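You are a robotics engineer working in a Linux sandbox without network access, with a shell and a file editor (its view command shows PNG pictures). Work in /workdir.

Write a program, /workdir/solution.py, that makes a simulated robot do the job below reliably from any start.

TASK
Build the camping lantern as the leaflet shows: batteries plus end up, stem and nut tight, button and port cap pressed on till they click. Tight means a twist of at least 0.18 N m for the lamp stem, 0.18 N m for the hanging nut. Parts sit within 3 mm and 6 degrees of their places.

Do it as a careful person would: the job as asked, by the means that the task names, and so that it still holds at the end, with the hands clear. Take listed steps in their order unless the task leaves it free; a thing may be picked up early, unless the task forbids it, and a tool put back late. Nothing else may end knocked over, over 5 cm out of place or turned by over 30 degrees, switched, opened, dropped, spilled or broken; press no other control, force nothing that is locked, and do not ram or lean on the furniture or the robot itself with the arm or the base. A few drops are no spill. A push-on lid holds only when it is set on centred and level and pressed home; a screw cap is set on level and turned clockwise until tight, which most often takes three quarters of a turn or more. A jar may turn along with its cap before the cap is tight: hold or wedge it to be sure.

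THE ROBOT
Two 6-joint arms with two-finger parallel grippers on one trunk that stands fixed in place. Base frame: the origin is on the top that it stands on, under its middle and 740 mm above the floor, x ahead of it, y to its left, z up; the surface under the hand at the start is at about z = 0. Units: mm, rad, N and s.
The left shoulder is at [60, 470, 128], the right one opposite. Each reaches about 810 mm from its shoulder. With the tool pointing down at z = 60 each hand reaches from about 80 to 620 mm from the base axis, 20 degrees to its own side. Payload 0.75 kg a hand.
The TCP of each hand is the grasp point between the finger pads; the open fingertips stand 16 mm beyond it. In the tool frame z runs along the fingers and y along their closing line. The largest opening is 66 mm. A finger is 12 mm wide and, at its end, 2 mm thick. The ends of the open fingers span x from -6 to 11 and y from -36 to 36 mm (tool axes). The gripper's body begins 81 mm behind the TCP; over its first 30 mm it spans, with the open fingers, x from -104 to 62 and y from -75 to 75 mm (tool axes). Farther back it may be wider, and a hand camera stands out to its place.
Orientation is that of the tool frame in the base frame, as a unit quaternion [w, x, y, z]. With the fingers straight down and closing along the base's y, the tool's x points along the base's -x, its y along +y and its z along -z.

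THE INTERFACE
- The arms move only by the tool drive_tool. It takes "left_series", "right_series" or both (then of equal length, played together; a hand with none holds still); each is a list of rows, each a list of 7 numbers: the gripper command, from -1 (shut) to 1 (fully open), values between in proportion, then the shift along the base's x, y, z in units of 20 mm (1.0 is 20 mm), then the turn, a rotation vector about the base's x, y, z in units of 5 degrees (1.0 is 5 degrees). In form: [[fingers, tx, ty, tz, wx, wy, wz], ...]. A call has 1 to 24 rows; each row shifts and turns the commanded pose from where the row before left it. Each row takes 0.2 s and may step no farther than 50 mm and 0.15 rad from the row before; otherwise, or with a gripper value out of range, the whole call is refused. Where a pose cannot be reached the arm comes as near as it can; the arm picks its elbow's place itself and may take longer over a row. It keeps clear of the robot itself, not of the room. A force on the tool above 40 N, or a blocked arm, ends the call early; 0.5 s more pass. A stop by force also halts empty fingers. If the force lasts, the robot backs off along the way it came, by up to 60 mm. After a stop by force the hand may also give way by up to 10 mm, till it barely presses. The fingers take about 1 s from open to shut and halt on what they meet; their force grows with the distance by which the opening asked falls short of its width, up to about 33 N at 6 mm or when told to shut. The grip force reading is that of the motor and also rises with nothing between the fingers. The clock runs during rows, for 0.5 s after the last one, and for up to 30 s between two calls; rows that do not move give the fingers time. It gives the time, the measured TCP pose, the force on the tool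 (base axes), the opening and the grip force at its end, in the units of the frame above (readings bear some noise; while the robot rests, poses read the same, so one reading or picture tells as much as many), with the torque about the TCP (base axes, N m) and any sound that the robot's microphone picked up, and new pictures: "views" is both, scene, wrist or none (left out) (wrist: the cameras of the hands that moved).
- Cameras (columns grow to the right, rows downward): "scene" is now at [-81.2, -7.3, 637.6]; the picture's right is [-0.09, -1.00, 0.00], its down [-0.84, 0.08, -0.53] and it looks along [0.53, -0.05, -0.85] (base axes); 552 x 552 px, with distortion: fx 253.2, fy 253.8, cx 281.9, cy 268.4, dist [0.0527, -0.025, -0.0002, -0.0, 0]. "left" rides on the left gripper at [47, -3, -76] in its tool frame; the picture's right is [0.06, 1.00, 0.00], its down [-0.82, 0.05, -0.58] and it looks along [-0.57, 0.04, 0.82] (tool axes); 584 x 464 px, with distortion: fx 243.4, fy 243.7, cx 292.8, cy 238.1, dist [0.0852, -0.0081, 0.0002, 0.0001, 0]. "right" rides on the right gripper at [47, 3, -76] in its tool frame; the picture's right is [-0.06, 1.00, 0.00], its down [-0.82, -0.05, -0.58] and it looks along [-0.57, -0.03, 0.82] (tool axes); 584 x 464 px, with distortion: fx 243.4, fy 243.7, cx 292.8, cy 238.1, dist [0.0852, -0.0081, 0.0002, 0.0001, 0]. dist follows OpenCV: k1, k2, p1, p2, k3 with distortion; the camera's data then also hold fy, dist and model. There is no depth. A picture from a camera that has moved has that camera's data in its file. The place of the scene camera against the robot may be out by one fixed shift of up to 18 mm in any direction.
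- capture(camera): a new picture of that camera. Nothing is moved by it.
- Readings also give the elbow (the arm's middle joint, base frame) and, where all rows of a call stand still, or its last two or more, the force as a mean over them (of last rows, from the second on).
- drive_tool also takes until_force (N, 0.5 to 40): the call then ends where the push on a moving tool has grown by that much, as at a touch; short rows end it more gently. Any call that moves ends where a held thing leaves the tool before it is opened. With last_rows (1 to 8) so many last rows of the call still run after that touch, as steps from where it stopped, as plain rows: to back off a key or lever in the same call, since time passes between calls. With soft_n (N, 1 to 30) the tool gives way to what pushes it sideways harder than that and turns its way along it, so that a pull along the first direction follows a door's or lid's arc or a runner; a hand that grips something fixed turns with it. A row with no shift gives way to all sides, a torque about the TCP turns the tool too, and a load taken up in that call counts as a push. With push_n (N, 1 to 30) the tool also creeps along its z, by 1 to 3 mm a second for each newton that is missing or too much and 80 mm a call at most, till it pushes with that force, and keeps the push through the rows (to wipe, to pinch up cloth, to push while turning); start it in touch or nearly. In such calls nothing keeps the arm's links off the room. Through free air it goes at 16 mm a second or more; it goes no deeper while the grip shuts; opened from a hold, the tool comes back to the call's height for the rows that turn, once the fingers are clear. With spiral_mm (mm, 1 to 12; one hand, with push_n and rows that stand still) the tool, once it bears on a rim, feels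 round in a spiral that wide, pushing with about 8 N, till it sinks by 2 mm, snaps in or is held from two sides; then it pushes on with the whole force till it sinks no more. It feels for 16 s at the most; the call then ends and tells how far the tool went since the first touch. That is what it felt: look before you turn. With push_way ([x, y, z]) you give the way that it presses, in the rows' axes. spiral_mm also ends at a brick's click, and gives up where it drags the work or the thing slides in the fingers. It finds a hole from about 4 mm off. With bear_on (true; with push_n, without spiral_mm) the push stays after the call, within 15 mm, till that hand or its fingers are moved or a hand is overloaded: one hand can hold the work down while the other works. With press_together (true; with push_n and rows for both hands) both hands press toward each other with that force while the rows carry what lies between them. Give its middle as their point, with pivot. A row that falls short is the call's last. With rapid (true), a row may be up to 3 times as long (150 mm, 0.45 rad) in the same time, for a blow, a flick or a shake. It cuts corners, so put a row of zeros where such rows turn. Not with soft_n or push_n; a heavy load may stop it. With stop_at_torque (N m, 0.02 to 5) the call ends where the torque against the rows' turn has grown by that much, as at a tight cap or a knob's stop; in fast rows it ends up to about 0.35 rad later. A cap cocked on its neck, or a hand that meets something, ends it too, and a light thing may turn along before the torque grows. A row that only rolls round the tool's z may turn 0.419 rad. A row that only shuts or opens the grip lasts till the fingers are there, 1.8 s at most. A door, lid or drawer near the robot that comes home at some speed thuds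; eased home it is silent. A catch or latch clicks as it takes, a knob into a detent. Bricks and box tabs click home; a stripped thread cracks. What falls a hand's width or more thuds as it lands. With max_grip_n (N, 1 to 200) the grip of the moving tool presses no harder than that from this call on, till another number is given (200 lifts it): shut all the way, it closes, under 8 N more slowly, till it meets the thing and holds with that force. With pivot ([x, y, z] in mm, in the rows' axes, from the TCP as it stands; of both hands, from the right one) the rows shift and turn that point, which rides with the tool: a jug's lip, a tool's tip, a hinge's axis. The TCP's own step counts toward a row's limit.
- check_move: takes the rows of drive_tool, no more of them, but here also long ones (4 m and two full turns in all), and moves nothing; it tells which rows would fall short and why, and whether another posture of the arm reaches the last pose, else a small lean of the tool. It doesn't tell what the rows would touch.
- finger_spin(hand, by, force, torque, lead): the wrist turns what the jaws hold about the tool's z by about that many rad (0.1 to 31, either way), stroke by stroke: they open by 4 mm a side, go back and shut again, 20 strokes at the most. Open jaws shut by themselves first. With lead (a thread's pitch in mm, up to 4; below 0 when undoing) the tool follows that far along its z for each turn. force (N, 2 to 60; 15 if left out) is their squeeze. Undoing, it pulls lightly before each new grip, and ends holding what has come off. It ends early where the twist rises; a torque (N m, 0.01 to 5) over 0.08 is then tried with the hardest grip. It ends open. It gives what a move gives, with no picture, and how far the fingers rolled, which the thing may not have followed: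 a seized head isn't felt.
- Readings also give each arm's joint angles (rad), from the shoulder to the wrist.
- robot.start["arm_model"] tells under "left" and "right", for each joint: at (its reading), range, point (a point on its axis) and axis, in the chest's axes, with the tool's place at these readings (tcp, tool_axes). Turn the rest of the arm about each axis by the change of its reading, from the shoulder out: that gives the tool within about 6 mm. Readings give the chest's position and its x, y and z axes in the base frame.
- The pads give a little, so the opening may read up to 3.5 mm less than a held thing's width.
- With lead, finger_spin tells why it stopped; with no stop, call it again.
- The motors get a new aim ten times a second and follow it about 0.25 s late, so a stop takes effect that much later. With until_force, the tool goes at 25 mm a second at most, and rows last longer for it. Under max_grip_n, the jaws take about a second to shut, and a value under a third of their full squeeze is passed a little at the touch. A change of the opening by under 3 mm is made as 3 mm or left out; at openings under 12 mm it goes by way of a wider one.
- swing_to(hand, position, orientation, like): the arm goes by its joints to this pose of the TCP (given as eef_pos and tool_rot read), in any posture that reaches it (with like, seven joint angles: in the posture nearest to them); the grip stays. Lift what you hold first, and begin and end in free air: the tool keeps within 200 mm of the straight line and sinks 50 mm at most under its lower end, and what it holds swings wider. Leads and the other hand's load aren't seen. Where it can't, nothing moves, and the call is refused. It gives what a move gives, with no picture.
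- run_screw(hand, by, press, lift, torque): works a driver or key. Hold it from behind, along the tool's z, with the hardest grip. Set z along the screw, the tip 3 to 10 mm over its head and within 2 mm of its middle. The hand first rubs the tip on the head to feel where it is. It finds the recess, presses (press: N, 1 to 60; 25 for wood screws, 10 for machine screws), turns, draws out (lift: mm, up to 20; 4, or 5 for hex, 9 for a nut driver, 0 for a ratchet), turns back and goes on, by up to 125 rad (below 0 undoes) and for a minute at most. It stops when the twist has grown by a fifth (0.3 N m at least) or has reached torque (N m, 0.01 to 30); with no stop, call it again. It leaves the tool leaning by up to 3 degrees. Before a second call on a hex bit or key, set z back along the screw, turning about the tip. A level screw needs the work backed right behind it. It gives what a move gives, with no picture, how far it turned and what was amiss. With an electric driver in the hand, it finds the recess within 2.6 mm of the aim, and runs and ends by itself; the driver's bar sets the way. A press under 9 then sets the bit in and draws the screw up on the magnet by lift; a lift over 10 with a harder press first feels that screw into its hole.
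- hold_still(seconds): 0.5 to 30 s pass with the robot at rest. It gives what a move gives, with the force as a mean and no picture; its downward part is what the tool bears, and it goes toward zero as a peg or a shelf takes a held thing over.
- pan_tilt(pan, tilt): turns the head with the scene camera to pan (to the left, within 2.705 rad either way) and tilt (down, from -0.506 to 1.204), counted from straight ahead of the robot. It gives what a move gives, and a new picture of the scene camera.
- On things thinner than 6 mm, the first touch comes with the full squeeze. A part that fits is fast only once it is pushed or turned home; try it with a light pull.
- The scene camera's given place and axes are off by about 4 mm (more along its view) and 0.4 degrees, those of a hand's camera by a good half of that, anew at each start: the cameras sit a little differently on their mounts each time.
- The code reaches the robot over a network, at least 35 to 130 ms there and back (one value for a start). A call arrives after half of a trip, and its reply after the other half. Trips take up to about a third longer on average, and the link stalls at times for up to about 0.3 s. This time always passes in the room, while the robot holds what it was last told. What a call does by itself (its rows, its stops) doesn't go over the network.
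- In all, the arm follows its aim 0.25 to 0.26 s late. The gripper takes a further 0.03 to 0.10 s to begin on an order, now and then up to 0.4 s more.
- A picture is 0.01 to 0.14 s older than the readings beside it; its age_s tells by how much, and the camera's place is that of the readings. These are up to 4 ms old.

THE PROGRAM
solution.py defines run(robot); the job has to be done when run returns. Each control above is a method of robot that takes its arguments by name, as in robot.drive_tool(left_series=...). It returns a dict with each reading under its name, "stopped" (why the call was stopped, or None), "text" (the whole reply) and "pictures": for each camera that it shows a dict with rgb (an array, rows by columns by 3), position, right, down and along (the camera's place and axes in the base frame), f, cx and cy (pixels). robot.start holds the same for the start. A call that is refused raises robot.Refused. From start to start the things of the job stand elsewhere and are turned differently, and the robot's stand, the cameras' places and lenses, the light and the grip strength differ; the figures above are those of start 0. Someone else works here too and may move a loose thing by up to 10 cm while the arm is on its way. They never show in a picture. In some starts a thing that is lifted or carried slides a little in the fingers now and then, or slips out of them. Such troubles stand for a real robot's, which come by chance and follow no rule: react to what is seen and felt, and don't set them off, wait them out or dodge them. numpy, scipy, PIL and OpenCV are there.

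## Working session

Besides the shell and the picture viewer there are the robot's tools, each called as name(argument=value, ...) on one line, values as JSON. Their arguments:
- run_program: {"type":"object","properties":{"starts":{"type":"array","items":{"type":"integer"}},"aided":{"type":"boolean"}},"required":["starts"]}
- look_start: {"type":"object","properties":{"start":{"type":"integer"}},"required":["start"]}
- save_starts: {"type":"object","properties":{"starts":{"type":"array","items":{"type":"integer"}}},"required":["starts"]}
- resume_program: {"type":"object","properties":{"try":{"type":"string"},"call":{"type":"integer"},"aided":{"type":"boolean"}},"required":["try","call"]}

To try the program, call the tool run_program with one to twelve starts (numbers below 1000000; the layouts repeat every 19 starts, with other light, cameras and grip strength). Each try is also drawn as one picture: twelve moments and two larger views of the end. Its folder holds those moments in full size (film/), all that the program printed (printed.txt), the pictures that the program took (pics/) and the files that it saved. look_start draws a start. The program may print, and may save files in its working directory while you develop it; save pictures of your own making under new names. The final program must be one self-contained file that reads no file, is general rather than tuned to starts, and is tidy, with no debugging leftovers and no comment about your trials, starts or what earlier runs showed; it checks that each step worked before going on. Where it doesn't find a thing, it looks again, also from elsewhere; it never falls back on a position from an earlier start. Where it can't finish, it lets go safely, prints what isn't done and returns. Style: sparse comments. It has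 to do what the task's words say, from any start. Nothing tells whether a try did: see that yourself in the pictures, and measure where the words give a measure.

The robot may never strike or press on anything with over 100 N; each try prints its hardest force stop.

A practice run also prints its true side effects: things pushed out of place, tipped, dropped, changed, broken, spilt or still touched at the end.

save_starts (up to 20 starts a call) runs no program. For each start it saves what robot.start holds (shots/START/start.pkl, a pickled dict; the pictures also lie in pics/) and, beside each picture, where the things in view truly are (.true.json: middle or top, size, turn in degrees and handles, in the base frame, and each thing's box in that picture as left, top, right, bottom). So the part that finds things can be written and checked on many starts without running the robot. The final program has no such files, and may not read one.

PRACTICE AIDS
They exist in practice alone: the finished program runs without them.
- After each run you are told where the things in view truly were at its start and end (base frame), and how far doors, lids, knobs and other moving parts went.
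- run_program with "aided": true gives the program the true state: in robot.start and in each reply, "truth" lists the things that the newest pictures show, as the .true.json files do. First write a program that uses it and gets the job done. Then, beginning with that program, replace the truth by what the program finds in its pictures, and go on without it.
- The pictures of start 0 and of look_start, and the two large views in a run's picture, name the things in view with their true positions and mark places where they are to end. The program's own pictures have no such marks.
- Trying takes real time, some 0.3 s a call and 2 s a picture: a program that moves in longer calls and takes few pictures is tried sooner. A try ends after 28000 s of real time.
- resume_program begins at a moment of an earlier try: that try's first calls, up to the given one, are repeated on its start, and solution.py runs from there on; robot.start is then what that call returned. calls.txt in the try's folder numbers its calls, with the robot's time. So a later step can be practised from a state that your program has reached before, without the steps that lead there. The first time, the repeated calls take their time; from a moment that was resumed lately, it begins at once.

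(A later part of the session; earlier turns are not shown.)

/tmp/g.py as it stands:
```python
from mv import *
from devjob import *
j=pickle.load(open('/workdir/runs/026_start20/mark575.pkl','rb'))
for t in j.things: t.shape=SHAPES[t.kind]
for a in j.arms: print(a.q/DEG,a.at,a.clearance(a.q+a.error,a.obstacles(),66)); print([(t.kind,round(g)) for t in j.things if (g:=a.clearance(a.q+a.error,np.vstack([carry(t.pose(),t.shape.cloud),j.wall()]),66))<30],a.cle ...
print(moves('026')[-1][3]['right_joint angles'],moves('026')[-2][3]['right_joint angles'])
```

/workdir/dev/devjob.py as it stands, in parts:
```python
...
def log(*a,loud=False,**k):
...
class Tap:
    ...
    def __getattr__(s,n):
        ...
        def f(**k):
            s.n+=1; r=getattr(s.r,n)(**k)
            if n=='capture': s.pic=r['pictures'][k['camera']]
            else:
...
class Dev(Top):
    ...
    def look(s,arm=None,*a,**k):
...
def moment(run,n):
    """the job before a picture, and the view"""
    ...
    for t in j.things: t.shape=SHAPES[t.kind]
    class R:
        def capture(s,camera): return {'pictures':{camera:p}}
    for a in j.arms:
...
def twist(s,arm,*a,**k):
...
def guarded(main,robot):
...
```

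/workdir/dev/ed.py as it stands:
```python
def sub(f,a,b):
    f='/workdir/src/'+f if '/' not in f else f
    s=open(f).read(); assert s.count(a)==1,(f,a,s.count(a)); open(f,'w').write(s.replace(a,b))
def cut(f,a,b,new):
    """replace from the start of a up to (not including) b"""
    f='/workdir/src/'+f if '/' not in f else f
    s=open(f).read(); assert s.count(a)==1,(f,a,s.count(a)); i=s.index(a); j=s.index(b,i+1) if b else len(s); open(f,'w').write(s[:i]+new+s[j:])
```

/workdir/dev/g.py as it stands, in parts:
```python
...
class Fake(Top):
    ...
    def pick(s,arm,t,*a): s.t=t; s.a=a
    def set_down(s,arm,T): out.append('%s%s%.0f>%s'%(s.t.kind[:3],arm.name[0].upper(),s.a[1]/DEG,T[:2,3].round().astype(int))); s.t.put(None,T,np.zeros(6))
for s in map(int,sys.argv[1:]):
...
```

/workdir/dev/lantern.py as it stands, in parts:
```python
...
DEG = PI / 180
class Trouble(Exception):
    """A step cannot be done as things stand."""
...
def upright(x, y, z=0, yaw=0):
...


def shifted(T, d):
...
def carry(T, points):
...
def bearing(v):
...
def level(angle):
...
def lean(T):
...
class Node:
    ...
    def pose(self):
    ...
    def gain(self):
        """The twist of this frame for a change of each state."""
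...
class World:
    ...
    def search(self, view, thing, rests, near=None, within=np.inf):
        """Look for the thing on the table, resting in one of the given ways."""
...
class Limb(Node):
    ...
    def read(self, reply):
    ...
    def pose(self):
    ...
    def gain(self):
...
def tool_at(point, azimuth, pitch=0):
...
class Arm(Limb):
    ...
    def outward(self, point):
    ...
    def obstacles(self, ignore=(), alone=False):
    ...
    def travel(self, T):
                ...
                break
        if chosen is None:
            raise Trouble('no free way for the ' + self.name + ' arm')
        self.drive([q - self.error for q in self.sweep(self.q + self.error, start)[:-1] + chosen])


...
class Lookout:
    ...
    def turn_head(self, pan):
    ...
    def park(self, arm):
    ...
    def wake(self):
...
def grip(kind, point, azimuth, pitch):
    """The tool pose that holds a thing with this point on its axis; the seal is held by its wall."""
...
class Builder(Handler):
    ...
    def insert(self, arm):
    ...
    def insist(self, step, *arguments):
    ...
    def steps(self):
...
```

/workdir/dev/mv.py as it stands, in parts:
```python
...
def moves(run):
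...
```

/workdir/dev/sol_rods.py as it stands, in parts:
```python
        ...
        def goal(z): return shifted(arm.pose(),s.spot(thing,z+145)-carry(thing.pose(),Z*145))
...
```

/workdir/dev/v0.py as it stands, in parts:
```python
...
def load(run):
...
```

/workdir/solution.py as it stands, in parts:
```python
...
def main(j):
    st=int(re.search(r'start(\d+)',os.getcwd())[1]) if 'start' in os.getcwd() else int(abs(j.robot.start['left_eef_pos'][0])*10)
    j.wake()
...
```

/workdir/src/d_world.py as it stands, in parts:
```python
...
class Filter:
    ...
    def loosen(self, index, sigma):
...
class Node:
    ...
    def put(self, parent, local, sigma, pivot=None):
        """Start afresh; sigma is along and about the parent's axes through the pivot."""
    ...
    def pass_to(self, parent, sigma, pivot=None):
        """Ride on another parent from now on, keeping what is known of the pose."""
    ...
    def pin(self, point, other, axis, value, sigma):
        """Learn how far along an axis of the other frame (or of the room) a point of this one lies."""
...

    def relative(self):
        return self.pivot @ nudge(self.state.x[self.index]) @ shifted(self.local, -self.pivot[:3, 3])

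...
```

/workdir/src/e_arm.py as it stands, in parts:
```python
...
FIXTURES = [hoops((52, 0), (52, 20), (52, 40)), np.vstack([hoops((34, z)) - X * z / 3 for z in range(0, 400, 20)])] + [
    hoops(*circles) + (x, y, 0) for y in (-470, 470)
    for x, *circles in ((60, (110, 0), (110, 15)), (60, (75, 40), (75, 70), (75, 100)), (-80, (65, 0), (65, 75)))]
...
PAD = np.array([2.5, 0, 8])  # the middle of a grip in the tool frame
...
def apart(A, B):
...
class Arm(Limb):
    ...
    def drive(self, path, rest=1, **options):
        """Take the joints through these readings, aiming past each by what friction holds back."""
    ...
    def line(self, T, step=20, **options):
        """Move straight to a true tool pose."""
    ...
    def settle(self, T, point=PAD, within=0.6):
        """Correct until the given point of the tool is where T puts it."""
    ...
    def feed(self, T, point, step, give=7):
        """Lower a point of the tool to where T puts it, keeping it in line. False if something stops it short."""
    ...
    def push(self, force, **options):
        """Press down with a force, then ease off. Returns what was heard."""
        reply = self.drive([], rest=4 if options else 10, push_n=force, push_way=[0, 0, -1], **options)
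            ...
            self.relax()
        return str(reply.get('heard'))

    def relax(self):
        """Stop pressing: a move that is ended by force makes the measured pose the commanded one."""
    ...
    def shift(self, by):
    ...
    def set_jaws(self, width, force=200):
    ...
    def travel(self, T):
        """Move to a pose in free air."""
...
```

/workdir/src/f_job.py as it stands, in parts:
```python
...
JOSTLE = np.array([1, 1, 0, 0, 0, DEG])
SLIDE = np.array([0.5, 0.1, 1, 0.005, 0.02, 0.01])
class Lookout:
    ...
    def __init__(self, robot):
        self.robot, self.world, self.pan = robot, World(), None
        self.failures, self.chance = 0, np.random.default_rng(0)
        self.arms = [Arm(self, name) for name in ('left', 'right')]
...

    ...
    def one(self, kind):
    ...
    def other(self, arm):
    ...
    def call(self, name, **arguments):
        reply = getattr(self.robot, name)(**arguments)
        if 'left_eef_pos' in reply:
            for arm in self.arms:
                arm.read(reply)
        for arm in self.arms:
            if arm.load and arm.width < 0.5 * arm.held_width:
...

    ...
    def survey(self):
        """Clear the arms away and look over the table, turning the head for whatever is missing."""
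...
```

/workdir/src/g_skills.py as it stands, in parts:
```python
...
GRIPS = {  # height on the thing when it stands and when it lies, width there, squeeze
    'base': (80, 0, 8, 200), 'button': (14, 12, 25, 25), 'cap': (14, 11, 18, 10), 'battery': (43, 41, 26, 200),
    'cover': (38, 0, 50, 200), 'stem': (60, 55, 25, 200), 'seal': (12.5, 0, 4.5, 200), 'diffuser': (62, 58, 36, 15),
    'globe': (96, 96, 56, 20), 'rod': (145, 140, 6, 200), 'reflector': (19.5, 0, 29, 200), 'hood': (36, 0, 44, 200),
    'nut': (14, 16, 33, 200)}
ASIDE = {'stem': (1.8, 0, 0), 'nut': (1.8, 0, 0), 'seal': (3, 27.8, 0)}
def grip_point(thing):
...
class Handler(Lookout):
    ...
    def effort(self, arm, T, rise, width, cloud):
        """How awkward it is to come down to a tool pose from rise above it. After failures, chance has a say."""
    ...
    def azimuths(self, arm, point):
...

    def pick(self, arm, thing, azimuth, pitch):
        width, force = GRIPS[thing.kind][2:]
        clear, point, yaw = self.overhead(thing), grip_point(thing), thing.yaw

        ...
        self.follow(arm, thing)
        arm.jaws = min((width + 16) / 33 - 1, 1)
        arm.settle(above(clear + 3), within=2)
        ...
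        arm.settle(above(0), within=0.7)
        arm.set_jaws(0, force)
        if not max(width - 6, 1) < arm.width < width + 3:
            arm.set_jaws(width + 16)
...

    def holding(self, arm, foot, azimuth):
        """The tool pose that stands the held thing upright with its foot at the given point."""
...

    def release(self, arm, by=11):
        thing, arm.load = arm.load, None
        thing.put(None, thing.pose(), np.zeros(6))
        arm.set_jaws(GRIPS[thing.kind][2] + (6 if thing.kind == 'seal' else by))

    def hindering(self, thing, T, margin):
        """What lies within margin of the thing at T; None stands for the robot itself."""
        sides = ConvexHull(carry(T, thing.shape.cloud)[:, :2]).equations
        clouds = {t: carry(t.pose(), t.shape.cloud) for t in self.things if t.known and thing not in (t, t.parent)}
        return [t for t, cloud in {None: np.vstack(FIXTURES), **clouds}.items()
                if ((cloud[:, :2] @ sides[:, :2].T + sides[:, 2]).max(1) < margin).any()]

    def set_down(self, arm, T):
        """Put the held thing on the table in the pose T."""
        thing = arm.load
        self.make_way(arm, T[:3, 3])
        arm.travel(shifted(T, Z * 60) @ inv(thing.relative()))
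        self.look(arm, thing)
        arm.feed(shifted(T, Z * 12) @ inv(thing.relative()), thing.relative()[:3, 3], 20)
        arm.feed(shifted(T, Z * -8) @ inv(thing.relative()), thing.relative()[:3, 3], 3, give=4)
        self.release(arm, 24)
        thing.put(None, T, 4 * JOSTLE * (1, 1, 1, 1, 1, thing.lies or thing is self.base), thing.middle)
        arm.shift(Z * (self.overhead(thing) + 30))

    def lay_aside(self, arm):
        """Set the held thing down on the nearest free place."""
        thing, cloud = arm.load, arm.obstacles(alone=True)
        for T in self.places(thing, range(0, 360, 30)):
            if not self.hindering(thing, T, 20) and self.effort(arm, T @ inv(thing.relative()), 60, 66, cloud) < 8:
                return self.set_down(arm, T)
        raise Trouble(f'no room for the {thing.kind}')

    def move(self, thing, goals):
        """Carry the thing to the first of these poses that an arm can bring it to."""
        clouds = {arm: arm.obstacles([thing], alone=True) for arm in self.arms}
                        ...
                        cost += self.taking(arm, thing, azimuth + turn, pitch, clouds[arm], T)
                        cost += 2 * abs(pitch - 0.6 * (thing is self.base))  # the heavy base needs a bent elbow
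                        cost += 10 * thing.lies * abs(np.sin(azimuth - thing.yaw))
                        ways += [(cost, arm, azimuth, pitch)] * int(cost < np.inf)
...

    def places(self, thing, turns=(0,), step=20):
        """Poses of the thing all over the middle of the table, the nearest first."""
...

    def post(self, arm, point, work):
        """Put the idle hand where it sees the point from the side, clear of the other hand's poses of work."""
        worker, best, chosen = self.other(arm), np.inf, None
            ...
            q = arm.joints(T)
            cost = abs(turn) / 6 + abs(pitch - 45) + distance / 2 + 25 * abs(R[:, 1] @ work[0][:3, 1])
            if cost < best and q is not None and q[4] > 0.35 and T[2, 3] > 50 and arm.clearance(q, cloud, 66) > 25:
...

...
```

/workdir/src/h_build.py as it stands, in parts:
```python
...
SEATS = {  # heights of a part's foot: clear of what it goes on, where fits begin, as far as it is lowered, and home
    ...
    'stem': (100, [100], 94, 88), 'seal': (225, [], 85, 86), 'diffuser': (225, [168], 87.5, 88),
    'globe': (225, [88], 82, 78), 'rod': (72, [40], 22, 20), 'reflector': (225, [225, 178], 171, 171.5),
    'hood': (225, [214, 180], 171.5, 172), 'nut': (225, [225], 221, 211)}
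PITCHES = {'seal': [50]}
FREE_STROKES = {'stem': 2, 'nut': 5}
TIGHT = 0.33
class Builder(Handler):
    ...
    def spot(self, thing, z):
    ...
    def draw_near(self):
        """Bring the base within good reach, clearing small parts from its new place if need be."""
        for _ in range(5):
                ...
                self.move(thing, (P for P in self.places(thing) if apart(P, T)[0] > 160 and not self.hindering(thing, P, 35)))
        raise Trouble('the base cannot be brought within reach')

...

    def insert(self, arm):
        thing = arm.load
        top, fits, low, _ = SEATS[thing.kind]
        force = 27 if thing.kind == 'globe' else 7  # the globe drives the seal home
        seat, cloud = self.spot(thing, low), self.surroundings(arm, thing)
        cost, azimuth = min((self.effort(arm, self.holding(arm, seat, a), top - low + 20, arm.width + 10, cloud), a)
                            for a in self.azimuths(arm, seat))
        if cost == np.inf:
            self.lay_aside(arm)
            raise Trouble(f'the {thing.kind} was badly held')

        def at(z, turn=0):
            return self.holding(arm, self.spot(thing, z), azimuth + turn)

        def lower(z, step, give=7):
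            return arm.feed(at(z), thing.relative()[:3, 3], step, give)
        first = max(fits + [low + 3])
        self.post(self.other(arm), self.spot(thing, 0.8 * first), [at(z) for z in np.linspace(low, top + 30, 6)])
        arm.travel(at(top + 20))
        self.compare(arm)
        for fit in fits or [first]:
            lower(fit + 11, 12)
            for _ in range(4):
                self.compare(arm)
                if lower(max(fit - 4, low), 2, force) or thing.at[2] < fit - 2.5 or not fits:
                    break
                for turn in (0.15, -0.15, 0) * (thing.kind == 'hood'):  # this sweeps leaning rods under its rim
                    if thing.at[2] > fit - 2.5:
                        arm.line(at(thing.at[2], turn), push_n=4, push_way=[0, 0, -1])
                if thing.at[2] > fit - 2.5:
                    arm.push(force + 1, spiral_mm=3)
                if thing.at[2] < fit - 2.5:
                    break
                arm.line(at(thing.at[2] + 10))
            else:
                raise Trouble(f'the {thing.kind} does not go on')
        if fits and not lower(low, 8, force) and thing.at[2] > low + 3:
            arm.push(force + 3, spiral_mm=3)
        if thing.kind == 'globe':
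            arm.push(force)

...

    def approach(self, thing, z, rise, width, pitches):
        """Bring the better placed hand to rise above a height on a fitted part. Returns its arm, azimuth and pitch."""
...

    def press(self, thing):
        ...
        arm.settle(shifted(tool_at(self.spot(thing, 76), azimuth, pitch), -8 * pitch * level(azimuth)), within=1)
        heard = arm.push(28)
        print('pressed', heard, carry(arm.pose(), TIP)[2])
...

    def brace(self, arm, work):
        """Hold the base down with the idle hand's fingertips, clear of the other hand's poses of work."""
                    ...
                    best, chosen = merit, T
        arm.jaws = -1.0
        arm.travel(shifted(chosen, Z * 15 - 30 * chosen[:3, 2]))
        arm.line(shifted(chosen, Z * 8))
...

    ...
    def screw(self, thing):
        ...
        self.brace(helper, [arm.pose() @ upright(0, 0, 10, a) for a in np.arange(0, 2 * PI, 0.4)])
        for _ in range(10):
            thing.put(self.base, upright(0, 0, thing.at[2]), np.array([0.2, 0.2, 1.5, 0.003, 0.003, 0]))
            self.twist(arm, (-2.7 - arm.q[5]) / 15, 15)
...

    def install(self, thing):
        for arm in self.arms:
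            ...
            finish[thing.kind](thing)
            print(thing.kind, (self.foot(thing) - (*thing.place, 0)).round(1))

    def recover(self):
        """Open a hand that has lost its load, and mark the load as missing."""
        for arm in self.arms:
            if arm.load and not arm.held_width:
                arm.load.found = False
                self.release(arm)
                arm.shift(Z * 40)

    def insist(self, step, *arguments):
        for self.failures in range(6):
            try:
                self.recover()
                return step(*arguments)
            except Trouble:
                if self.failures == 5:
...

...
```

View /workdir/v/z.png

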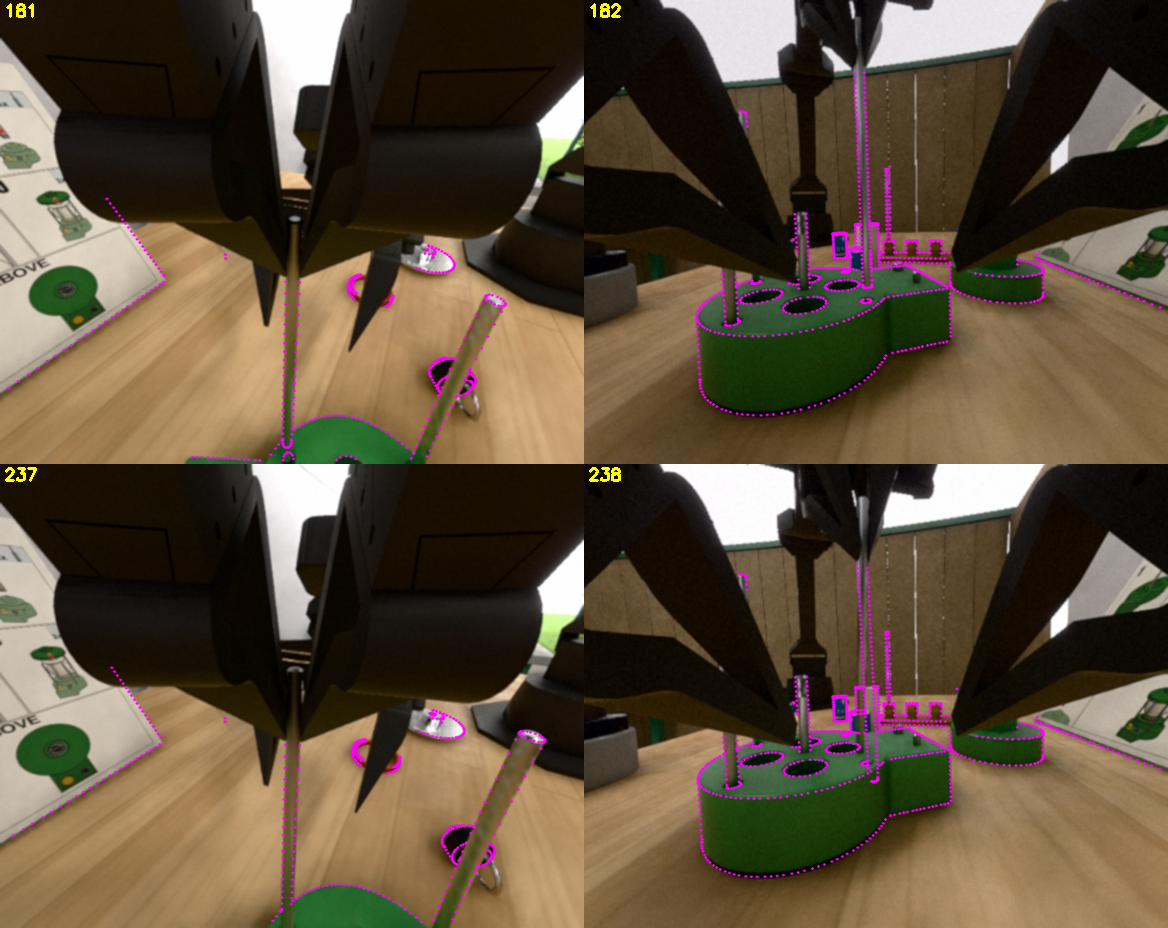

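```bash
cd /workdir/dev; cat > /tmp/r.py <<'E'
import sys; sys.path.insert(0,'/workdir/dev')
from devjob import *
import re
for run in sorted(glob.glob('/workdir/runs/%s_start*'%sys.argv[1])):
    run=run.split('/')[-1]; txt=open(f'/workdir/runs/{run}/log.txt').read()
    for m in re.finditer(r'(\d+) pick l rod (\S+) (\S+) w(.*?)(?=install rod|\Z)',txt,re.S):
        looks=re.findall(r'(\d+) look r',m[4]); 
        if len(looks)<2: continue
        j,a=moment(run+'/../'+run,int(looks[1])); l,r=j.arms
        if not l.load: continue
        j.look(a,j.base)
        G=l.load.gain()-j.base.gain(); p=l.load.at; H=np.array([np.r_[e,np.cross(p,e)] for e in (X,Y)])@G; sd=np.sqrt(np.linalg.eigvalsh(H@j.world.state.P@H.T))
        st=[tuple(map(float,x)) for x in re.findall(r'\((\S+) (\S+) (\S+) F',m[4])]
        st=[s for s in st if s[2]<46][:8]; k=next((i for i,s in enumerate(st) if s[2]<38),7)
        print(run[4:],m[3],'ang %.0f'%(np.arccos(abs(l.pose()[:3,1]@r.pose()[:3,1]))/DEG),sd.round(2),'push'*('first touch' in m[4]),' '.join('(%.1f %.1f %.0f)'%s for s in st[:k+1]))
E
python /tmp/r.py 037
```

```text
start0 30 ang 15 [0.24 1.18]  (-0.3 0.1 45) (-0.5 0.9 42) (-0.5 0.8 40) (0.5 0.8 40) (-0.0 1.0 37)
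start0 10 ang 90 [0.26 0.32]  (-0.1 -0.2 46) (0.7 -0.3 42) (0.6 -0.5 41) (-0.1 -0.2 40) (-0.2 -0.6 37)
start0 10 ang 47 [0.23 0.41]  (0.2 -0.9 44) (-0.2 -0.1 42) (0.7 0.5 39) (0.2 0.6 35)
start0 30 ang 12 [0.19 0.85]  (-0.6 0.3 45) (0.6 0.8 45) (-0.2 0.3 42) (-0.0 0.2 42) (0.6 0.1 41) (-0.8 0.4 37)
start18 0 ang 89 [0.28 0.36]  (0.4 0.6 45) (0.5 0.4 44) (1.2 -0.6 42) (-0.0 -0.6 38)
start18 0 ang 64 [0.23 0.38]  (-0.3 0.2 45) (-0.3 -0.3 44) (-0.6 -0.6 40) (0.4 0.1 38) (-0.3 0.0 37)
start18 10 ang 90 [0.35 0.39]  (-0.7 2.1 45) (-0.4 0.7 42) (-0.1 0.4 41) (-0.6 -0.7 40) (-0.1 0.4 38) (0.5 0.3 36)
start2 30 ang 30 [0.23 0.58]  (0.4 -0.8 46) (-0.4 -0.9 44) (0.1 0.3 42) (-0.1 0.2 40) (0.5 0.4 40) (-0.2 -0.2 36)
start2 10 ang 85 [0.23 0.31]  (0.8 0.4 44) (0.7 0.3 41) (-1.1 -0.2 39) (0.4 -0.2 38) (0.4 0.3 38)
start2 10 ang 78 [0.23 0.31]  (0.2 0.2 42) (-0.8 -0.3 40) (0.7 -0.7 38) (-0.2 0.2 37)
start2 30 ang 25 [0.17 0.3 ]  (0.5 -0.1 46) (-0.5 -0.1 44) (-0.2 1.0 42) (-0.5 1.2 40) (-0.1 0.8 40) (1.1 0.5 39) (0.7 -0.1 37)
start3 10 ang 5 [0.35 0.51] push (-0.2 0.7 45) (0.1 1.1 42) (-1.4 -1.5 42) (3.3 1.8 42) (1.7 0.6 41) (1.5 0.7 41) (10.2 7.1 32)
start3 0 ang 89 [0.33 0.36]  (0.1 -0.1 44) (0.2 0.8 43) (-0.4 0.4 42) (-0.5 0.3 38) (-0.0 0.7 38)
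start3 0 ang 63 [0.24 0.34]  (-0.6 0.4 46) (0.5 -0.4 42) (1.3 0.4 41) (-0.0 0.2 38) (-0.5 -0.5 35)
start3 0 ang 48 [0.28 0.39]  (-2.6 -1.3 44) (-0.2 -0.7 42) (-0.4 -0.3 42) (-0.2 -0.0 40) (-0.0 0.4 38) (0.1 0.3 36)
start6 10 ang 66 [0.23 0.36]  (0.4 -0.6 44) (-0.8 -0.3 44) (-0.9 -0.4 41) (-0.8 0.2 41) (1.2 0.2 37)
start6 30 ang 88 [0.25 0.32]  (1.1 0.2 45) (-0.5 -0.8 43) (0.1 -0.5 41) (0.6 -0.1 40) (0.5 0.1 40) (-0.7 1.2 37)
start6 30 ang 14 [0.19 0.68] push (0.6 0.7 45) (0.7 0.8 43) (-5.6 0.4 43) (-4.1 0.3 43) (0.5 0.0 43) (0.1 0.8 43) (-0.2 -1.5 44) (-0.1 -1.7 44)
start6 20 ang 87 [0.25 0.28]  (-0.5 -0.5 45) (0.3 -0.5 42) (0.4 -0.6 40) (0.0 -0.4 38) (-0.7 -0.5 38) (0.0 -0.6 34)
start7 0 ang 64 [0.25 0.33]  (-0.3 -0.0 46) (-0.4 0.1 44) (0.7 -0.0 41) (0.7 0.6 38) (-0.1 0.0 36)
start7 0 ang 45 [0.24 0.45]  (0.2 -0.3 44) (-0.5 0.3 41) (-0.3 0.9 38) (-0.3 0.4 37)
start7 10 ang 90 [0.21 0.32]  (1.7 0.7 44) (0.7 0.6 42) (0.7 0.6 42) (-0.3 -0.3 41) (-0.7 -0.9 40) (-0.2 0.1 35)
start7 10 ang 71 [0.23 0.28]  (-1.0 0.4 45) (1.5 -0.9 42) (-0.3 -0.4 40) (0.2 0.3 36)
```

```bash
cd /workdir/dev; cat > slips.py <<'E'
"""slips.py [prefix]: calls in which a held thing left the fingers"""
from mv import *
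for f in sorted(glob.glob('/workdir/runs/%s*/moves.pkl'%(sys.argv[1] if len(sys.argv)>1 else ''))):
    run=f.split('/')[-2]; M=moves(run+'/../'+run); prev=None; grab={}
    for n,name,k,r in M:
        if 'left_width' not in r: continue
        for h in ('left','right'):
            rows=k.get(h+'_series')
            if prev and rows and rows[-1][0]==-1:
                if 'max_grip_n' in k: grab[h]=(n,r['t'],np.array(r[h+'_eef_pos']))
                elif h in grab and prev[h+'_finger_force']>5 and prev[h+'_width']>3 and r[h+'_width']<prev[h+'_width']-2:
                    print(run,n,h[0],'w',prev[h+'_width'],r[h+'_width'],'calls',n-grab[h][0],'dt %.1f'%(r['t']-grab[h][1]),(np.array(r[h+'_eef_pos'])-grab[h][2]).round(),len(rows),(r['stopped'] or '')[:90],r.get('heard'))
        prev=r
E
python slips.py; python mv.py 037_start18 231 235
```

```text
020_start1 207 l w 48.8 0.0 calls 4 dt 7.7 [ -3.  -6. 126.] 16 stopped in row 4 (left hand): the held thing left the tool; the commanded pose is now the  None
021_start1 41 l w 48.8 15.3 calls 1 dt 2.7 [ 1.  0. 57.] 7 stopped in row 7 (left hand): the held thing left the tool; the commanded pose is now the  None
021_start1 55 l w 48.5 0.0 calls 1 dt 2.9 [ 0.  1. 56.] 7 stopped in row 7 (left hand): the held thing left the tool; the commanded pose is now the  None
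021_start1 114 l w 24.8 4.5 calls 1 dt 2.1 [-1.  1. 48.] 7 stopped in row 6 (left hand): the held thing left the tool; the commanded pose is now the  None
036_start12 310 l w 24.6 0.0 calls 1 dt 2.7 [-0.  1. 58.] 7 stopped in row 7 (left hand): the held thing left the tool; the commanded pose is now the  None
037_start18 234 l w 4.7 0.0 calls 1 dt 2.3 [ 0. -0. 58.] 7 stopped in row 7 (left hand): the held thing left the tool; the commanded pose is now the  None
231 drive_ l t378 4 j-0.33 [ 0.8  1.1 -0.5]  [281.9, 394.2, 163.4] w 22.5 g 0.1 F [-0.7, -0.9, 4.6]  
232 drive_ l t379 4 j-0.33 [-0.5 -1.6 -0.4]  [281.6, 393.2, 162.9] w 22.5 g 0.2 F [0.3, 1.9, 5.0]  
233 drive_ l t381 4 j-1.00 [0. 0. 0.] {'max_grip_n': 200} [281.6, 392.9, 162.7] w 4.7 g 26.7 F [1.7, 0.1, 6.0]  
234 drive_ l t383 7 j-1.00 [ 1.4  0.5 63.4]  [281.8, 392.7, 220.5] w 0.0 g 18.3 F [4.9, -0.6, 4.2] stopped in row 7 (left hand): the held thing left the tool;  
235 drive_ l t385 4 j-0.48 [0. 0. 0.] {'max_grip_n': 200} [281.3, 392.4, 220.3] w 16.9 g 0.0 F [-2.1, 1.3, -3.0]  
```

```bash
cd /workdir/runs; grep -hE "^(\(.*\))?(pressed|button|cap|battery|cover|stem|seal|diffuser|globe|reflector|hood|nut) " 036_start{4,8,12}/log.txt | sed 's/^(.*)//' | cut -c1-80 | tr '\n' ';'; cd ../dev; python - <<'E'
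from mv import *
import collections
c=collections.Counter()
for f in sorted(glob.glob('/workdir/runs/*/moves.pkl')):
    run=f.split('/')[-2]
    for n,name,k,r in moves(run+'/../'+run):
        if r.get('heard'): c[str(r['heard']),k.get('push_n')]+=1
print(c)
E
```

```text
button 40.6 True [-1.3  1.  40. ] 0.6;pressed snap 58.825343135756896;button [-1.3  1.  39.8];cap 44.2 True [ 0.9  0.4 42.7] 0.5;pressed snap 57.023241059921325;cap [ 0.9  0.4 42.6];battery 12.0 True [ 0.3  0.1 11.6] 0.1;battery 11.6 True [-0.4  0.  10.9] 0.3;battery 11.5 True [ 0.3  0.  10.9] 0.2;battery 11.9 True [ 0.   0.1 10.7] 0.5;cover 40.8 True [-0.6 -0.3 41.7] 0.4;stem 94.4 True [-0.3  1.2 92.2] 0.2;stem [-0.2  0.1 90. ];seal 85.1 True [ 0.3 -0.2 85.7] 1.1;diffuser 88.7 True [-0.8  0.6 87.7] 0.4;globe 76.3 False [ 0.  -0.  76.3] 0.0;reflector 171.4 True [  0.1   0.  170.7] 0.4;hood 171.0 True [ -1.4   0.4 171.3] 0.3;nut 220.1 True [ -0.7   0.8 217.8] 0.1;nut [  0.   0. 212.];button 42.1 True [ 1.5  0.1 43.2] 0.6;pressed snap 60.07663422615754;button [ 1.6  0.1 43.3];cap 43.3 True [ 1.9  0.1 43.4] 0.2;pressed snap 57.54963766439305;cap [ 1.9  0.2 43.5];battery 11.7 True [ 0.1 -0.3 10.4] 0.6;battery 12.2 True [ 0.3  0.2 11.4] 0.3;battery 11.4 True [-0.   0.2 10.7] 0.3;battery 9.3 True [-0.1 -0.2 10.9] 0.3;cover 41.2 True [-0.1 -0.6 41.8] 0.2;button 43.4 True [ 1.7 -0.3 42.6] 0.4;pressed snap 60.04653155552256;button [ 1.8 -0.3 42.7];cap 42.9 True [ 0.9 -0.4 42.9] 0.4;pressed snap 58.26930578463569;cap [ 1.  -0.5 42.9];battery 11.7 True [ 0.4  0.  11.6] 0.3;battery 11.2 True [-0.3 -0.  11.8] 0.6;battery 12.2 True [ 0.2  0.  11.6] 0.6;battery 12.8 True [ 0.1 -0.1 11.2] 0.8;cover 42.0 True [-0.2 -0.6 42.3] 0.2;stem 93.6 True [-0.3  0.2 98. ] 0.5;stem [-0.   0.1 88.3];seal 84.8 True [-2.   0.3 84.4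] 1.1;diffuser 88.1 True [ 0.1 -0.7 87.8] 1.1;globe 80.3 False [ 0.   0.  80.3] 0.0;reflector 170.2 True [ -0.3   0.7 170.4] 0.1;Counter({('snap', 28): 8, ('thud', None): 4})
```

```bash
cd /workdir/dev
python - <<'E'
from ed import *
g='g_skills.py'
sub(g,"'base': (80, 0, 8, 200)","'base': (62, 0, 8, 200)")
sub(g,"    def pick(self, arm, thing, azimuth, pitch):\n        width, force = GRIPS[thing.kind][2:]\n        clear, point, yaw =","    def pick(self, arm, thing, azimuth, pitch):\n        clear, point, yaw =")
sub(g,"min((width + 16) / 33 - 1, 1)","min((GRIPS[thing.kind][2] + 16) / 33 - 1, 1)")
cut(g,"        arm.set_jaws(0, force)\n","    def holding",'''        thing.rest, thing.source = upright(0, 0) if thing.parent else thing.pose(), (thing.parent, thing.relative())
        self.close(arm, thing)
        if thing is not self.base:
            arm.shift(Z * 60)
            self.look(arm, thing)

    def close(self, arm, thing):
        width, force = GRIPS[thing.kind][2:]
        arm.set_jaws(0, force)
        if not max(width - 6, 1) < arm.width < width + 3:
            arm.set_jaws(width + 16)
            raise Trouble(f'the {thing.kind} is not in the grip')
        thing.pass_to(arm, np.array([0.3, 2, 0.3, 0.01, 0.01, 0.01]), PAD)
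        thing.pin(grip_point(thing), arm, Y, -ASIDE.get(thing.kind, (0, 0))[1], 0.3)
        arm.load, arm.held_width, thing.fitted = thing, arm.width, False

''')
cut(g,"    def release(","    def set_down",'''    def release(self, arm, by=11):
        """Slacken the grip before opening it, so that the thing gets no kick."""
        thing, arm.load = arm.load, None
        thing.put(None, thing.pose(), np.zeros(6))
        arm.set_jaws(0, 1)
        arm.set_jaws(GRIPS[thing.kind][2] + (6 if thing.kind == 'seal' else by), 1)
        arm.drive([], max_grip_n=200)

    def hindering(self, thing, margin, *poses):
        """What lies within margin of the thing at or between these poses; None stands for the robot itself."""
        sides = ConvexHull(np.vstack([carry(T, thing.shape.cloud)[:, :2] for T in poses])).equations
        clouds = {t: carry(t.pose(), t.shape.cloud) for t in self.things if t.known and thing not in (t, t.parent)}
        return [t for t, cloud in {None: np.vstack(FIXTURES), **clouds}.items()
                if ((cloud[:, :2] @ sides[:, :2].T + sides[:, 2]).max(1) < margin).any()]

    def drag(self, arm, T):
        """Slide the held base, which is too heavy to lift, to the pose T."""
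        try:
            for _ in range(3):
                arm.line(shifted(T, Z) @ inv(self.base.relative()), step=8)
        finally:
            arm.relax()
            self.release(arm, 24)
            self.base.put(None, upright(*self.base.at[:2], 0, self.base.yaw), 4 * JOSTLE)
            arm.shift(Z * 80)

''')
sub(g,"4 * JOSTLE * (1, 1, 1, 1, 1, thing.lies or thing is self.base)","4 * JOSTLE * (1, 1, 1, 1, 1, thing.lies)")
sub(g,"not self.hindering(thing, T, 20)","not self.hindering(thing, 20, T)")
sub(g,"""                        cost += 2 * abs(pitch - 0.6 * (thing is self.base))  # the heavy base needs a bent elbow
                        cost += 10 * thing.lies""","""                        cost += 2 * abs(pitch) + 10 * thing.lies""")
sub(g,"                self.set_down(arm, T)\n                return self.survey()","                (self.drag if thing is self.base else self.set_down)(arm, T)\n                return self.survey()")
sub(g,'"""Carry the thing to the first of these poses that an arm can bring it to."""','"""Bring the thing to the first of these poses that an arm can reach."""')
sub(g,'''    def post(self, arm, point, work):
        """Put the idle hand where it sees the point from the side, clear of the other hand's poses of work."""''','''    def post(self, arm, point, work, across=None):
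        """Put the idle hand, clear of the other's poses of work, where it sees the point square to a direction."""
        across = np.cross(Z, work[0][:3, 1]) if across is None else across''')
sub(g,"25 * abs(R[:, 1] @ work[0][:3, 1])","120 * (1 - abs(R[:, 1] @ across))")
sub('d_world.py',"    def relative(self):",'''    def doubt(self, other):
        """The level direction in which the origin's place on another frame is least sure, and by how much."""
        H = np.c_[[X, Y], np.cross(self.at, [X, Y])] @ (self.gain() - other.gain())
        variances, axes = np.linalg.eigh(H @ self.state.P @ H.T)
        return np.r_[axes[:, 1], 0], np.sqrt(variances[1])

    def relative(self):''')
sub('f_job.py',"        if 'left_eef_pos' in reply:","        self.clicks += 'snap' in str(reply.get('heard'))\n        if 'left_eef_pos' in reply:")
sub('f_job.py',"self.failures, self.chance = 0, np","self.clicks, self.failures, self.chance = 0, 0, np")
h='h_build.py'
sub(h,"'rod': (72, [40], 22, 20)","'rod': (72, [40], 23, 20)")
sub(h,"{'stem': 2, 'nut': 5}","{'stem': 3, 'nut': 5}")
cut(h,'        """Bring the base within good reach',"        raise Trouble('the base cannot",'''        """Bring the base within good reach, clearing parts from its way if need be."""
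        for _ in range(7):
            if self.handy(self.base.at):
                return
            now = self.base.pose()
            goals = [(self.hindering(self.base, 16, now, T), T) for T in self.places(self.base, (0, -25, 25))
                     if self.handy(T[:3, 3], 12)]
            in_way, T = min(goals, key=lambda goal: sum(1 if t and t.kind in SEATS else 99 for t in goal[0]))
            if not in_way:
                self.move(self.base, [T for in_way, T in goals if not in_way])
            elif thing := in_way[0]:
                self.move(thing, (P for P in self.places(thing) if min(apart(P, T)[0], apart(P, now)[0]) > 160 + thing.shape.radius
                                  and not self.hindering(thing, 35, P)))
''')
cut(h,"    def insert(","    def approach",'''    def insert(self, arm):
        """Lower the held part to its seat."""
        thing, helper = arm.load, self.other(arm)
        top, fits, low, _ = SEATS[thing.kind]
        force = 27 if thing.kind == 'globe' else 7  # the globe drives the seal home
        slender = thing.kind == 'rod'  # it turns in the fingers if its foot is rubbed about
        seat, cloud = self.spot(thing, low), self.surroundings(arm, thing)
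        cost, azimuth = min((self.effort(arm, self.holding(arm, seat, a), top - low + 20, arm.width + 10, cloud), a)
                            for a in self.azimuths(arm, seat))
        if cost == np.inf:
            self.lay_aside(arm)
            raise Trouble(f'the {thing.kind} was badly held')

        def at(z, turn=0):
            return self.holding(arm, self.spot(thing, z) + aside, azimuth + turn)

        def lower(z, step, give=7):
            return arm.feed(at(z), thing.relative()[:3, 3], step, give)

        def enter(fit):
            lower(fit + 11, 12)
            self.compare(arm)
            across, doubt = thing.doubt(self.base)
            if slender and doubt > 0.47:
                self.post(helper, self.spot(thing, fit), work, across)
                self.compare(arm, 0)
            if lower(max(fit - 4, low), 2, force) or not fits:
                return True
            for turn in (0.15, -0.15, 0) * (thing.kind == 'hood'):  # this sweeps leaning rods under its rim
                if thing.at[2] > fit - 2.5:
                    arm.line(at(thing.at[2], turn), push_n=4, push_way=[0, 0, -1])
            if thing.at[2] > fit - 2.5 and not slender:
                arm.push(force + 1, spiral_mm=3)
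            return thing.at[2] < fit - 2.5

        def withdraw(z):
            arm.line(shifted(arm.pose(), Z * (z - thing.at[2])))
            self.world.state.loosen(thing.index, 3 * SLIDE)
            self.compare(arm)
        first, aside = max(fits + [low + 3]), 0
        work = [at(z) for z in np.linspace(low, top + 30, 6)]
        self.post(helper, self.spot(thing, 0.8 * first), work)
        arm.travel(at(top + 20))
        self.compare(arm)
        for fit in fits or [first]:
            for attempt in itertools.count():
                if enter(fit):
                    break
                withdraw(fit + 22 if attempt < 3 else top + 20)
                if attempt == 3:
                    raise Trouble(f'the {thing.kind} does not go on')
                aside = level(2.4 * attempt) * 0.5 * attempt
        for harder in (force + 3, 26) if fits and not lower(low, 8, force) and not slender else ():
            if thing.at[2] > low + 3:
                arm.push(harder, spiral_mm=3)
        if thing.kind == 'globe':
            arm.push(force)
        if slender:
            self.compare(arm)
        if fits and (thing.at[2] > low + 5 or norm(self.foot(thing)[:2] - thing.place) > 5):
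            withdraw(top + 20)
            raise Trouble(f'the {thing.kind} does not go home')

    def fetch(self, thing):
        way = self.plan(thing, thing.pose())
        if not way:
            free = (T for T in self.places(thing, (0, -45, 45, -90, 90, -135, 135, 180) if thing.lies else (0,), 60)
                    if not self.hindering(thing, 45, T))
            self.move(thing, (T for T in free if self.plan(thing, T)))
            raise Trouble(f'the {thing.kind} was hard to get at')
        self.pick(way[0], thing, *way[1:])

    def leave(self, arm):
        thing, z = arm.load, arm.load.at[2]
        self.release(arm)
        thing.put(self.base, upright(*thing.place, z), np.array([0.7, 0.7, 2, 0.025, 0.025, 0]))
        thing.fitted = True

    def balance(self, arm):
        """Leave the held rod standing straight in its hole, taking it again if it tips."""
        rod = arm.load
        for attempt in range(5):
            point = carry(rod.relative(), grip_point(rod))

            def over(z):
                return shifted(arm.pose(), self.spot(rod, z) + grip_point(rod) - carry(arm.pose(), point))
            arm.settle(over(21.5), point, 0.5)
            arm.feed(over(19.3), point, 1.5, 3)
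            self.leave(arm)
            if rod not in self.compare(arm, 1) or lean(rod.pose()) < 1.2 * DEG or attempt == 4:
                return
            arm.set_jaws(30)
            arm.settle(shifted(arm.pose(), carry(rod.pose(), grip_point(rod)) - carry(arm.pose(), PAD)), within=1)
            self.close(arm, rod)

    def put_on(self, thing):
        if thing.parent not in self.arms:
            self.fetch(thing)
        arm, self.clicks = thing.parent, 0
        self.insert(arm)
        (self.balance if thing.kind == 'rod' else self.leave)(arm)
        if thing.kind == 'globe':
            self.one('seal').put(self.base, upright(0, 0, thing.at[2] - 8), np.array([0.3, 0.3, 2, 0.01, 0.01, 0]))
        arm.shift(Z * 30)
        seen = self.compare(arm, 2)
        print(thing.kind, thing in seen, (self.foot(thing) - (*thing.place, 0)).round(1), round(lean(thing.pose()) / DEG, 1))
        arm.shift(Z * 15 + 45 * np.cross(Z, arm.pose()[:3, 1]) * (thing.kind == 'seal'))
        if thing not in seen and thing.kind != 'globe':
            thing.found = False
            self.survey()
            thing.found, thing.fitted = True, thing.parent is self.base
            if not thing.fitted:
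                raise Trouble(f'the {thing.kind} fell off')

''')
cut(h,"        heard = arm.push(28)","    def brace",'''        arm.push(28 + 2 * bool(self.failures))
        arm.shift(Z * 40)
        if not self.clicks and (self.failures < 2 or thing not in self.compare(arm, 2)):
            raise Trouble(f'the {thing.kind} did not click')

''')
sub('e_arm.py','''then ease off. Returns what was heard."""''','''then ease off."""''')
sub('e_arm.py',"        return str(reply.get('heard'))\n","")
E
sed -n '/def screw/,$p' ../src/h_build.py | head -5
```

```text
    def screw(self, thing):
        height, _, width, _ = GRIPS[thing.kind]
        arm = self.approach(thing, thing.at[2] + height, 30, width + 14, (0,))[0]
        helper = self.other(arm)
        arm.line(grip(thing.kind, self.spot(thing, thing.at[2] + height + 3), bearing(-arm.pose()[:3, 0]), 0))
```

```bash
cd /workdir/dev; python - <<'E'
from ed import *
h='h_build.py'
cut(h,"        for _ in range(10):\n            thing.put(self.base","    def install",'''        tight, there = False, True
        for _ in range(11):
            thing.put(self.base, upright(0, 0, thing.at[2]), np.array([0.2, 0.2, 1.5, 0.003, 0.003, 0]))
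            self.twist(arm, (-2.7 - arm.q[5]) / 15, 15)
            self.world.state.loosen(self.base.index, 2 * JOSTLE)
            self.look(arm, self.base)
            arm.settle(grip(thing.kind, carry(thing.pose(), Z * height), bearing(-arm.pose()[:3, 0]), 0))
            arm.set_jaws(0)
            if there := arm.width > width - 6:
                thing.strokes += 1
                tight = self.stroke(arm, 0.26 if thing.strokes <= FREE_STROKES[thing.kind] else 0.1)
            arm.set_jaws(width + 13)
            arm.shift(Z * 12)
            if tight or not there:
                break
        helper.shift(Z * 30 - 30 * helper.pose()[:3, 2])
        thing.put(self.base, upright(0, 0, SEATS[thing.kind][3] + 1), np.array([0.2, 0.2, 3, 0.003, 0.003, 0]))
        arm.shift(Z * 30)
        self.confirm(arm, thing)
        if not tight:
            raise Trouble(f'the {thing.kind} does not get tight')

''')
cut(h,"        seen = self.compare(arm, 2)\n        print(thing.kind","    def approach",'''        self.confirm(arm, thing)

    def confirm(self, arm, thing):
        """Make sure that a part has stayed on the lantern: if it doesn't show there, look for it on the table."""
        seen = self.compare(arm, 2.5)
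        print(thing.kind, thing in seen, (self.foot(thing) - (*thing.place, 0)).round(1), round(lean(thing.pose()) / DEG, 1))
        arm.shift(Z * 15 + 45 * np.cross(Z, arm.pose()[:3, 1]) * (thing.kind == 'seal'))
        if thing not in seen and thing.kind != 'globe':
            thing.found = False
            self.survey()
            thing.found, thing.fitted = True, thing.parent is self.base
            if not thing.fitted:
                raise Trouble(f'the {thing.kind} fell off')

''')
sub(h,"""        if not self.clicks and (self.failures < 2 or thing not in self.compare(arm, 2)):
            raise Trouble(f'the {thing.kind} did not click')""","""        if not self.clicks:
            self.confirm(arm, thing)
            if self.failures < 3:
                raise Trouble(f'the {thing.kind} did not click')""")
sub(h,"            print(thing.kind, (self.foot(thing) - (*thing.place, 0)).round(1))\n","")
sub(h,"        arm.jaws = -1.0\n        arm.travel(shifted(chosen","        if chosen is None:\n            raise Trouble('no hand can hold the base')\n        arm.jaws = -1.0\n        arm.travel(shifted(chosen")
cut(h,"    def recover(","    def insist",'''    def recover(self):
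        """Open a hand that has lost its load or was stopped at work, and see whether the load fell back into the rack."""
        for arm in self.arms:
            if (thing := arm.load) and not arm.held_width:
                self.release(arm, 24)
                thing.found = thing.source[0] is self.rack
                if thing.found:
                    thing.put(*thing.source, np.array([1, 1, 0, 0.03, 0.03, 0]) if thing.kind == 'rod' else 5 * JOSTLE)
                    thing.found = bool(self.look(arm, self.rack)[1].get(thing))
                arm.shift(Z * 40)
            elif not arm.load and arm.jaws == -1 and arm.width > 3:
                arm.set_jaws(arm.width + 14)

''')
sub('f_job.py',"        reply = getattr(self.robot, name)(**arguments)\n","""        try:
            reply = getattr(self.robot, name)(**arguments)
        except self.robot.Refused as refusal:
            raise Trouble(f'{name} was refused: {refusal}') from None
""")
sub('/workdir/dev/g.py',"    def set_down(s,arm,T): out","    def drag(s,arm,T): s.set_down(arm,T)\n    def set_down(s,arm,T): out")
sub('/workdir/dev/devjob.py',"    class R:\n","    j.clicks=0\n    class R:\n        Refused=KeyError\n")
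E
cd ..; python build.py; cd dev; (timeout 550 python g.py 0 2 7 8 5 6 9 10 11 > /tmp/g1 2>&1 &  timeout 550 python g.py 13 18 1 3 4 14 15 16 17 > /tmp/g2 2>&1; wait); cat /tmp/g1 /tmp/g2
```

```text
1697 lines
0 basR0>[250 -40] (1s) but:r0 cap:r0 bat:l10 bat:r10 bat:l10 bat:l-10 cov:l10 ste:l20 sea:r50 dif:r30 glo:r20 rod:l30 rod:l-20 rod:l10 rod:l40 ref:r0 hoo:r10 nut:r-30 12
2 basR0>[250 -40] (1s) but:l0 cap:r-10 bat:l10 bat:l-20 bat:l0 bat:r10 cov:l10 ste:l20 sea:r50 dif:l30 glo:r20 rod:l30 rod:l10 rod:l10 rod:l30 ref:r0 hoo:r10 nutR0>[ 250 -240] nut:r-30 14
7 batL0>[170 200] basR10>[250  40] (2s) but:r0 cap:r0 bat:l0 bat:l0 bat:l0 bat:l0 cov:l0 ste:l0 sea:l50 dif:l20 glo:r40 rod:l10 rod:l0 rod:l10 rod:l0 ref:r40 hoo:r30 nut:r-30 14
8 (0s) but:r0 cap:r-10 bat:l0 bat:l20 bat:l0 bat:r40 cov:l10 ste:l20 sea:r50 dif:l30 glo:r30 rod:l10 rod:l-20 rod:l30 rod:l40 ref:r0 hoo:r10 nut:r0 12
5 butR0>[ 230 -140] basL20>[250  40] (2s) but:r0 cap:r0 bat:l0 bat:l0 bat:r10 bat:l30 cov:l0 ste:l10 sea:r50 dif:l20 glo:r40 rod:l10 rod:l0 rod:l10 rod:l0 ref:r20 hoo:r30 nut:r-30 13
6 basR0>[250 -40] (1s) but:l10 cap:r0 bat:l0 bat:l0 bat:l10 bat:l-10 cov:l10 ste:l20 sea:r50 dif:l30 glo:r20 rod:l10 rod:l30 rod:l30 rod:l10 ref:r0 hoo:r10 nut:r0 12
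9 basL10>[250  40] (1s) but:r0 cap:r0 bat:l0 bat:l0 bat:l0 bat:l-10 cov:l0 ste:l0 sea:r50 dif:l20 glo:l30 rod:l10 rod:l10 rod:l0 rod:l10 ref:r40 hoo:r30 nutL20>[430   0] nut:l-30 15
10 basR0>[250 -40] (1s) but:l0 cap:r-20 bat:l10 bat:l0 bat:r0 bat:l-20 cov:l10 ste:l10 sea:r50 dif:l30 glo:r20 rod:l30 rod:l-20 rod:l10 rod:l40 ref:r0 hoo:r10 nut:r-10 13
11 basL0>[250  40] (1s) but:l10 cap:r0 bat:l0 bat:l0 bat:l0 bat:l-10 cov:l0 ste:l0 sea:r50 dif:l20 glo:r40 rod:l10 rod:l0 rod:l10 rod:l0 ref:r20 hoo:r30 nut:r-30 14
13 seaR0>[ 270 -240] basR20>[250 -40] (1s) but:r0 cap:r10 bat:l0 bat:l10 bat:l0 bat:l20 cov:l10 ste:l20 sea:r50 dif:l30 glo:r20 rod:l40 rod:l30 rod:l-20 rod:l10 ref:r0 hoo:r10 nut:r-30 13
18 basR10>[250 -40] (0s) but:r30 cap:r20 bat:r0 bat:l0 bat:l0 bat:l20 cov:l10 ste:l20 sea:r50 dif:l30 glo:r20 rod:l30 rod:l10 rod:l10 rod:l40 ref:r10 hoo:r10 nutR50>[ 430 -120] nut:r-30 12
1 (0s) but:l20 cap:r0 bat:l-10 bat:r0 bat:l0 bat:l0 cov:l0 ste:l0 sea:r50 dif:l20 glo:r30 rod:l10 rod:l10 rod:l0 rod:l20 ref:r10 hoo:r20 nut:r-30 12
3 batR0>[ 130 -180] batL0>[270 140] basR10>[250 -40] (4s) but:r0 cap:r0 bat:r0 bat:r20 bat:l0 bat:l-20 cov:l10 ste:l20 sea:r50 dif:l30 glo:r20 rod:l30 rod:l-20 rod:l10 rod:l40 ref:r10 hoo:r10 nutR-10>[ 130 -120] nut:r-30 16
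4 (0s) but:r0 cap:r0 bat:l10 bat:l0 bat:r0 bat:l-20 cov:l10 ste:l20 sea:r50 dif:l30 glo:r30 rod:l20 rod:l-20 rod:l10 rod:l30 ref:r10 hoo:r10 nut:r-30 11
14 basR10>[250 -40] (1s) but:r0 cap:r10 bat:r0 bat:r0 bat:l0 bat:l-20 cov:l10 ste:l20 sea:r50 dif:l30 glo:r20 rod:l30 rod:l10 rod:l10 rod:l40 ref:r10 hoo:r10 nut:r-30 13
15 basL0>[250  40] (1s) but:r20 cap:r40 bat:l0 bat:l0 bat:l0 bat:l30 cov:l0 ste:l0 sea:r50 dif:l20 glo:l40 rod:l0 rod:l10 rod:l0 rod:l10 ref:r20 hoo:r30 nut:r-30 13
16 basL0>[250  40] (1s) but:l10 cap:r0 bat:l0 bat:l-10 bat:l0 bat:l-20 cov:l0 ste:l0 sea:r50 dif:l10 glo:r40 rod:l10 rod:l0 rod:l10 rod:l0 ref:r20 hoo:r30 nut:r-10 13
17 difR0>[ 130 -180] nutR0>[ 190 -220] basR0>[250 -40] (2s) but:r0 cap:r0 bat:l10 bat:l0 bat:l20 bat:l0 cov:l10 ste:l20 sea:r50 dif:r20 glo:r20 rod:l30 rod:l-20 rod:l10 rod:l40 ref:r0 hoo:r20 nut:r-30 13
```

```bash
cd /workdir; python - <<'E'
import sys; sys.path.insert(0,'dev')
from ed import *
sub('/workdir/dev/devjob.py',"s.pic=r['pictures'][k['camera']]","s.pic=r['pictures'][k['camera']]; s.pic['truth']=r.get('truth')")
E
cat > dev/sol_full.py <<'E'
import sys; sys.path.insert(0,'/workdir/dev')
from devjob import *
import re
ST=int(re.search(r'start(\d+)',os.getcwd())[1])
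def drop(j,t,i):
    for a in sorted(j.arms,key=lambda a:-a.at[2]): j.park(a)
    j.turn_head(0); j.look(); n0=j.robot.n
    j.fetch(t); arm=t.parent; p=t.at; arm.load=None; t.put(None,t.pose(),np.zeros(6)); t.found=False
    arm.jaws=min((arm.width+5)/33-1,1); far=(i+ST)%2
    if far: arm.jaws,w=-1.0,arm.jaws; arm.shift(Z*40); arm.jaws=w
    arm.shift(Z*15+far*30*level(arm.q[0]+PI+j.chance.uniform(-1.5,1.5))); arm.set_jaws(66); arm.shift(Z*40)
    j.park(arm); j.look(); n1=j.robot.n; ns=[]
    for turn in (-45,45):
        az=arm.outward(p)+turn*DEG
        for pitch in (0,.2,.4):
            T=tool_at(p*(1,1,0)+(30-250*pitch)*level(az)+Z*(200 if t.kind in('rod','stem') else 150),az,pitch)
            if j.effort(arm,T,0,66,arm.obstacles())<6: arm.travel(T); j.look(arm); ns.append(j.robot.n); break
    print(t.kind,far,n0,n1,*ns,end='; ')
def main(j):
    j.wake()
    for a in j.arms: j.insist(j.calibrate,a)
    for i,t in enumerate(list(j.steps())):
        if ST<100: j.insist(j.install,t)
        elif t.kind!='seal':
            try: drop(j,t,i)
            except Trouble as e: print(t.kind,e); j.recover()
def run(robot): guarded(main,robot)
E
cp dev/sol_full.py solution.py
```

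```text
(no output)
```

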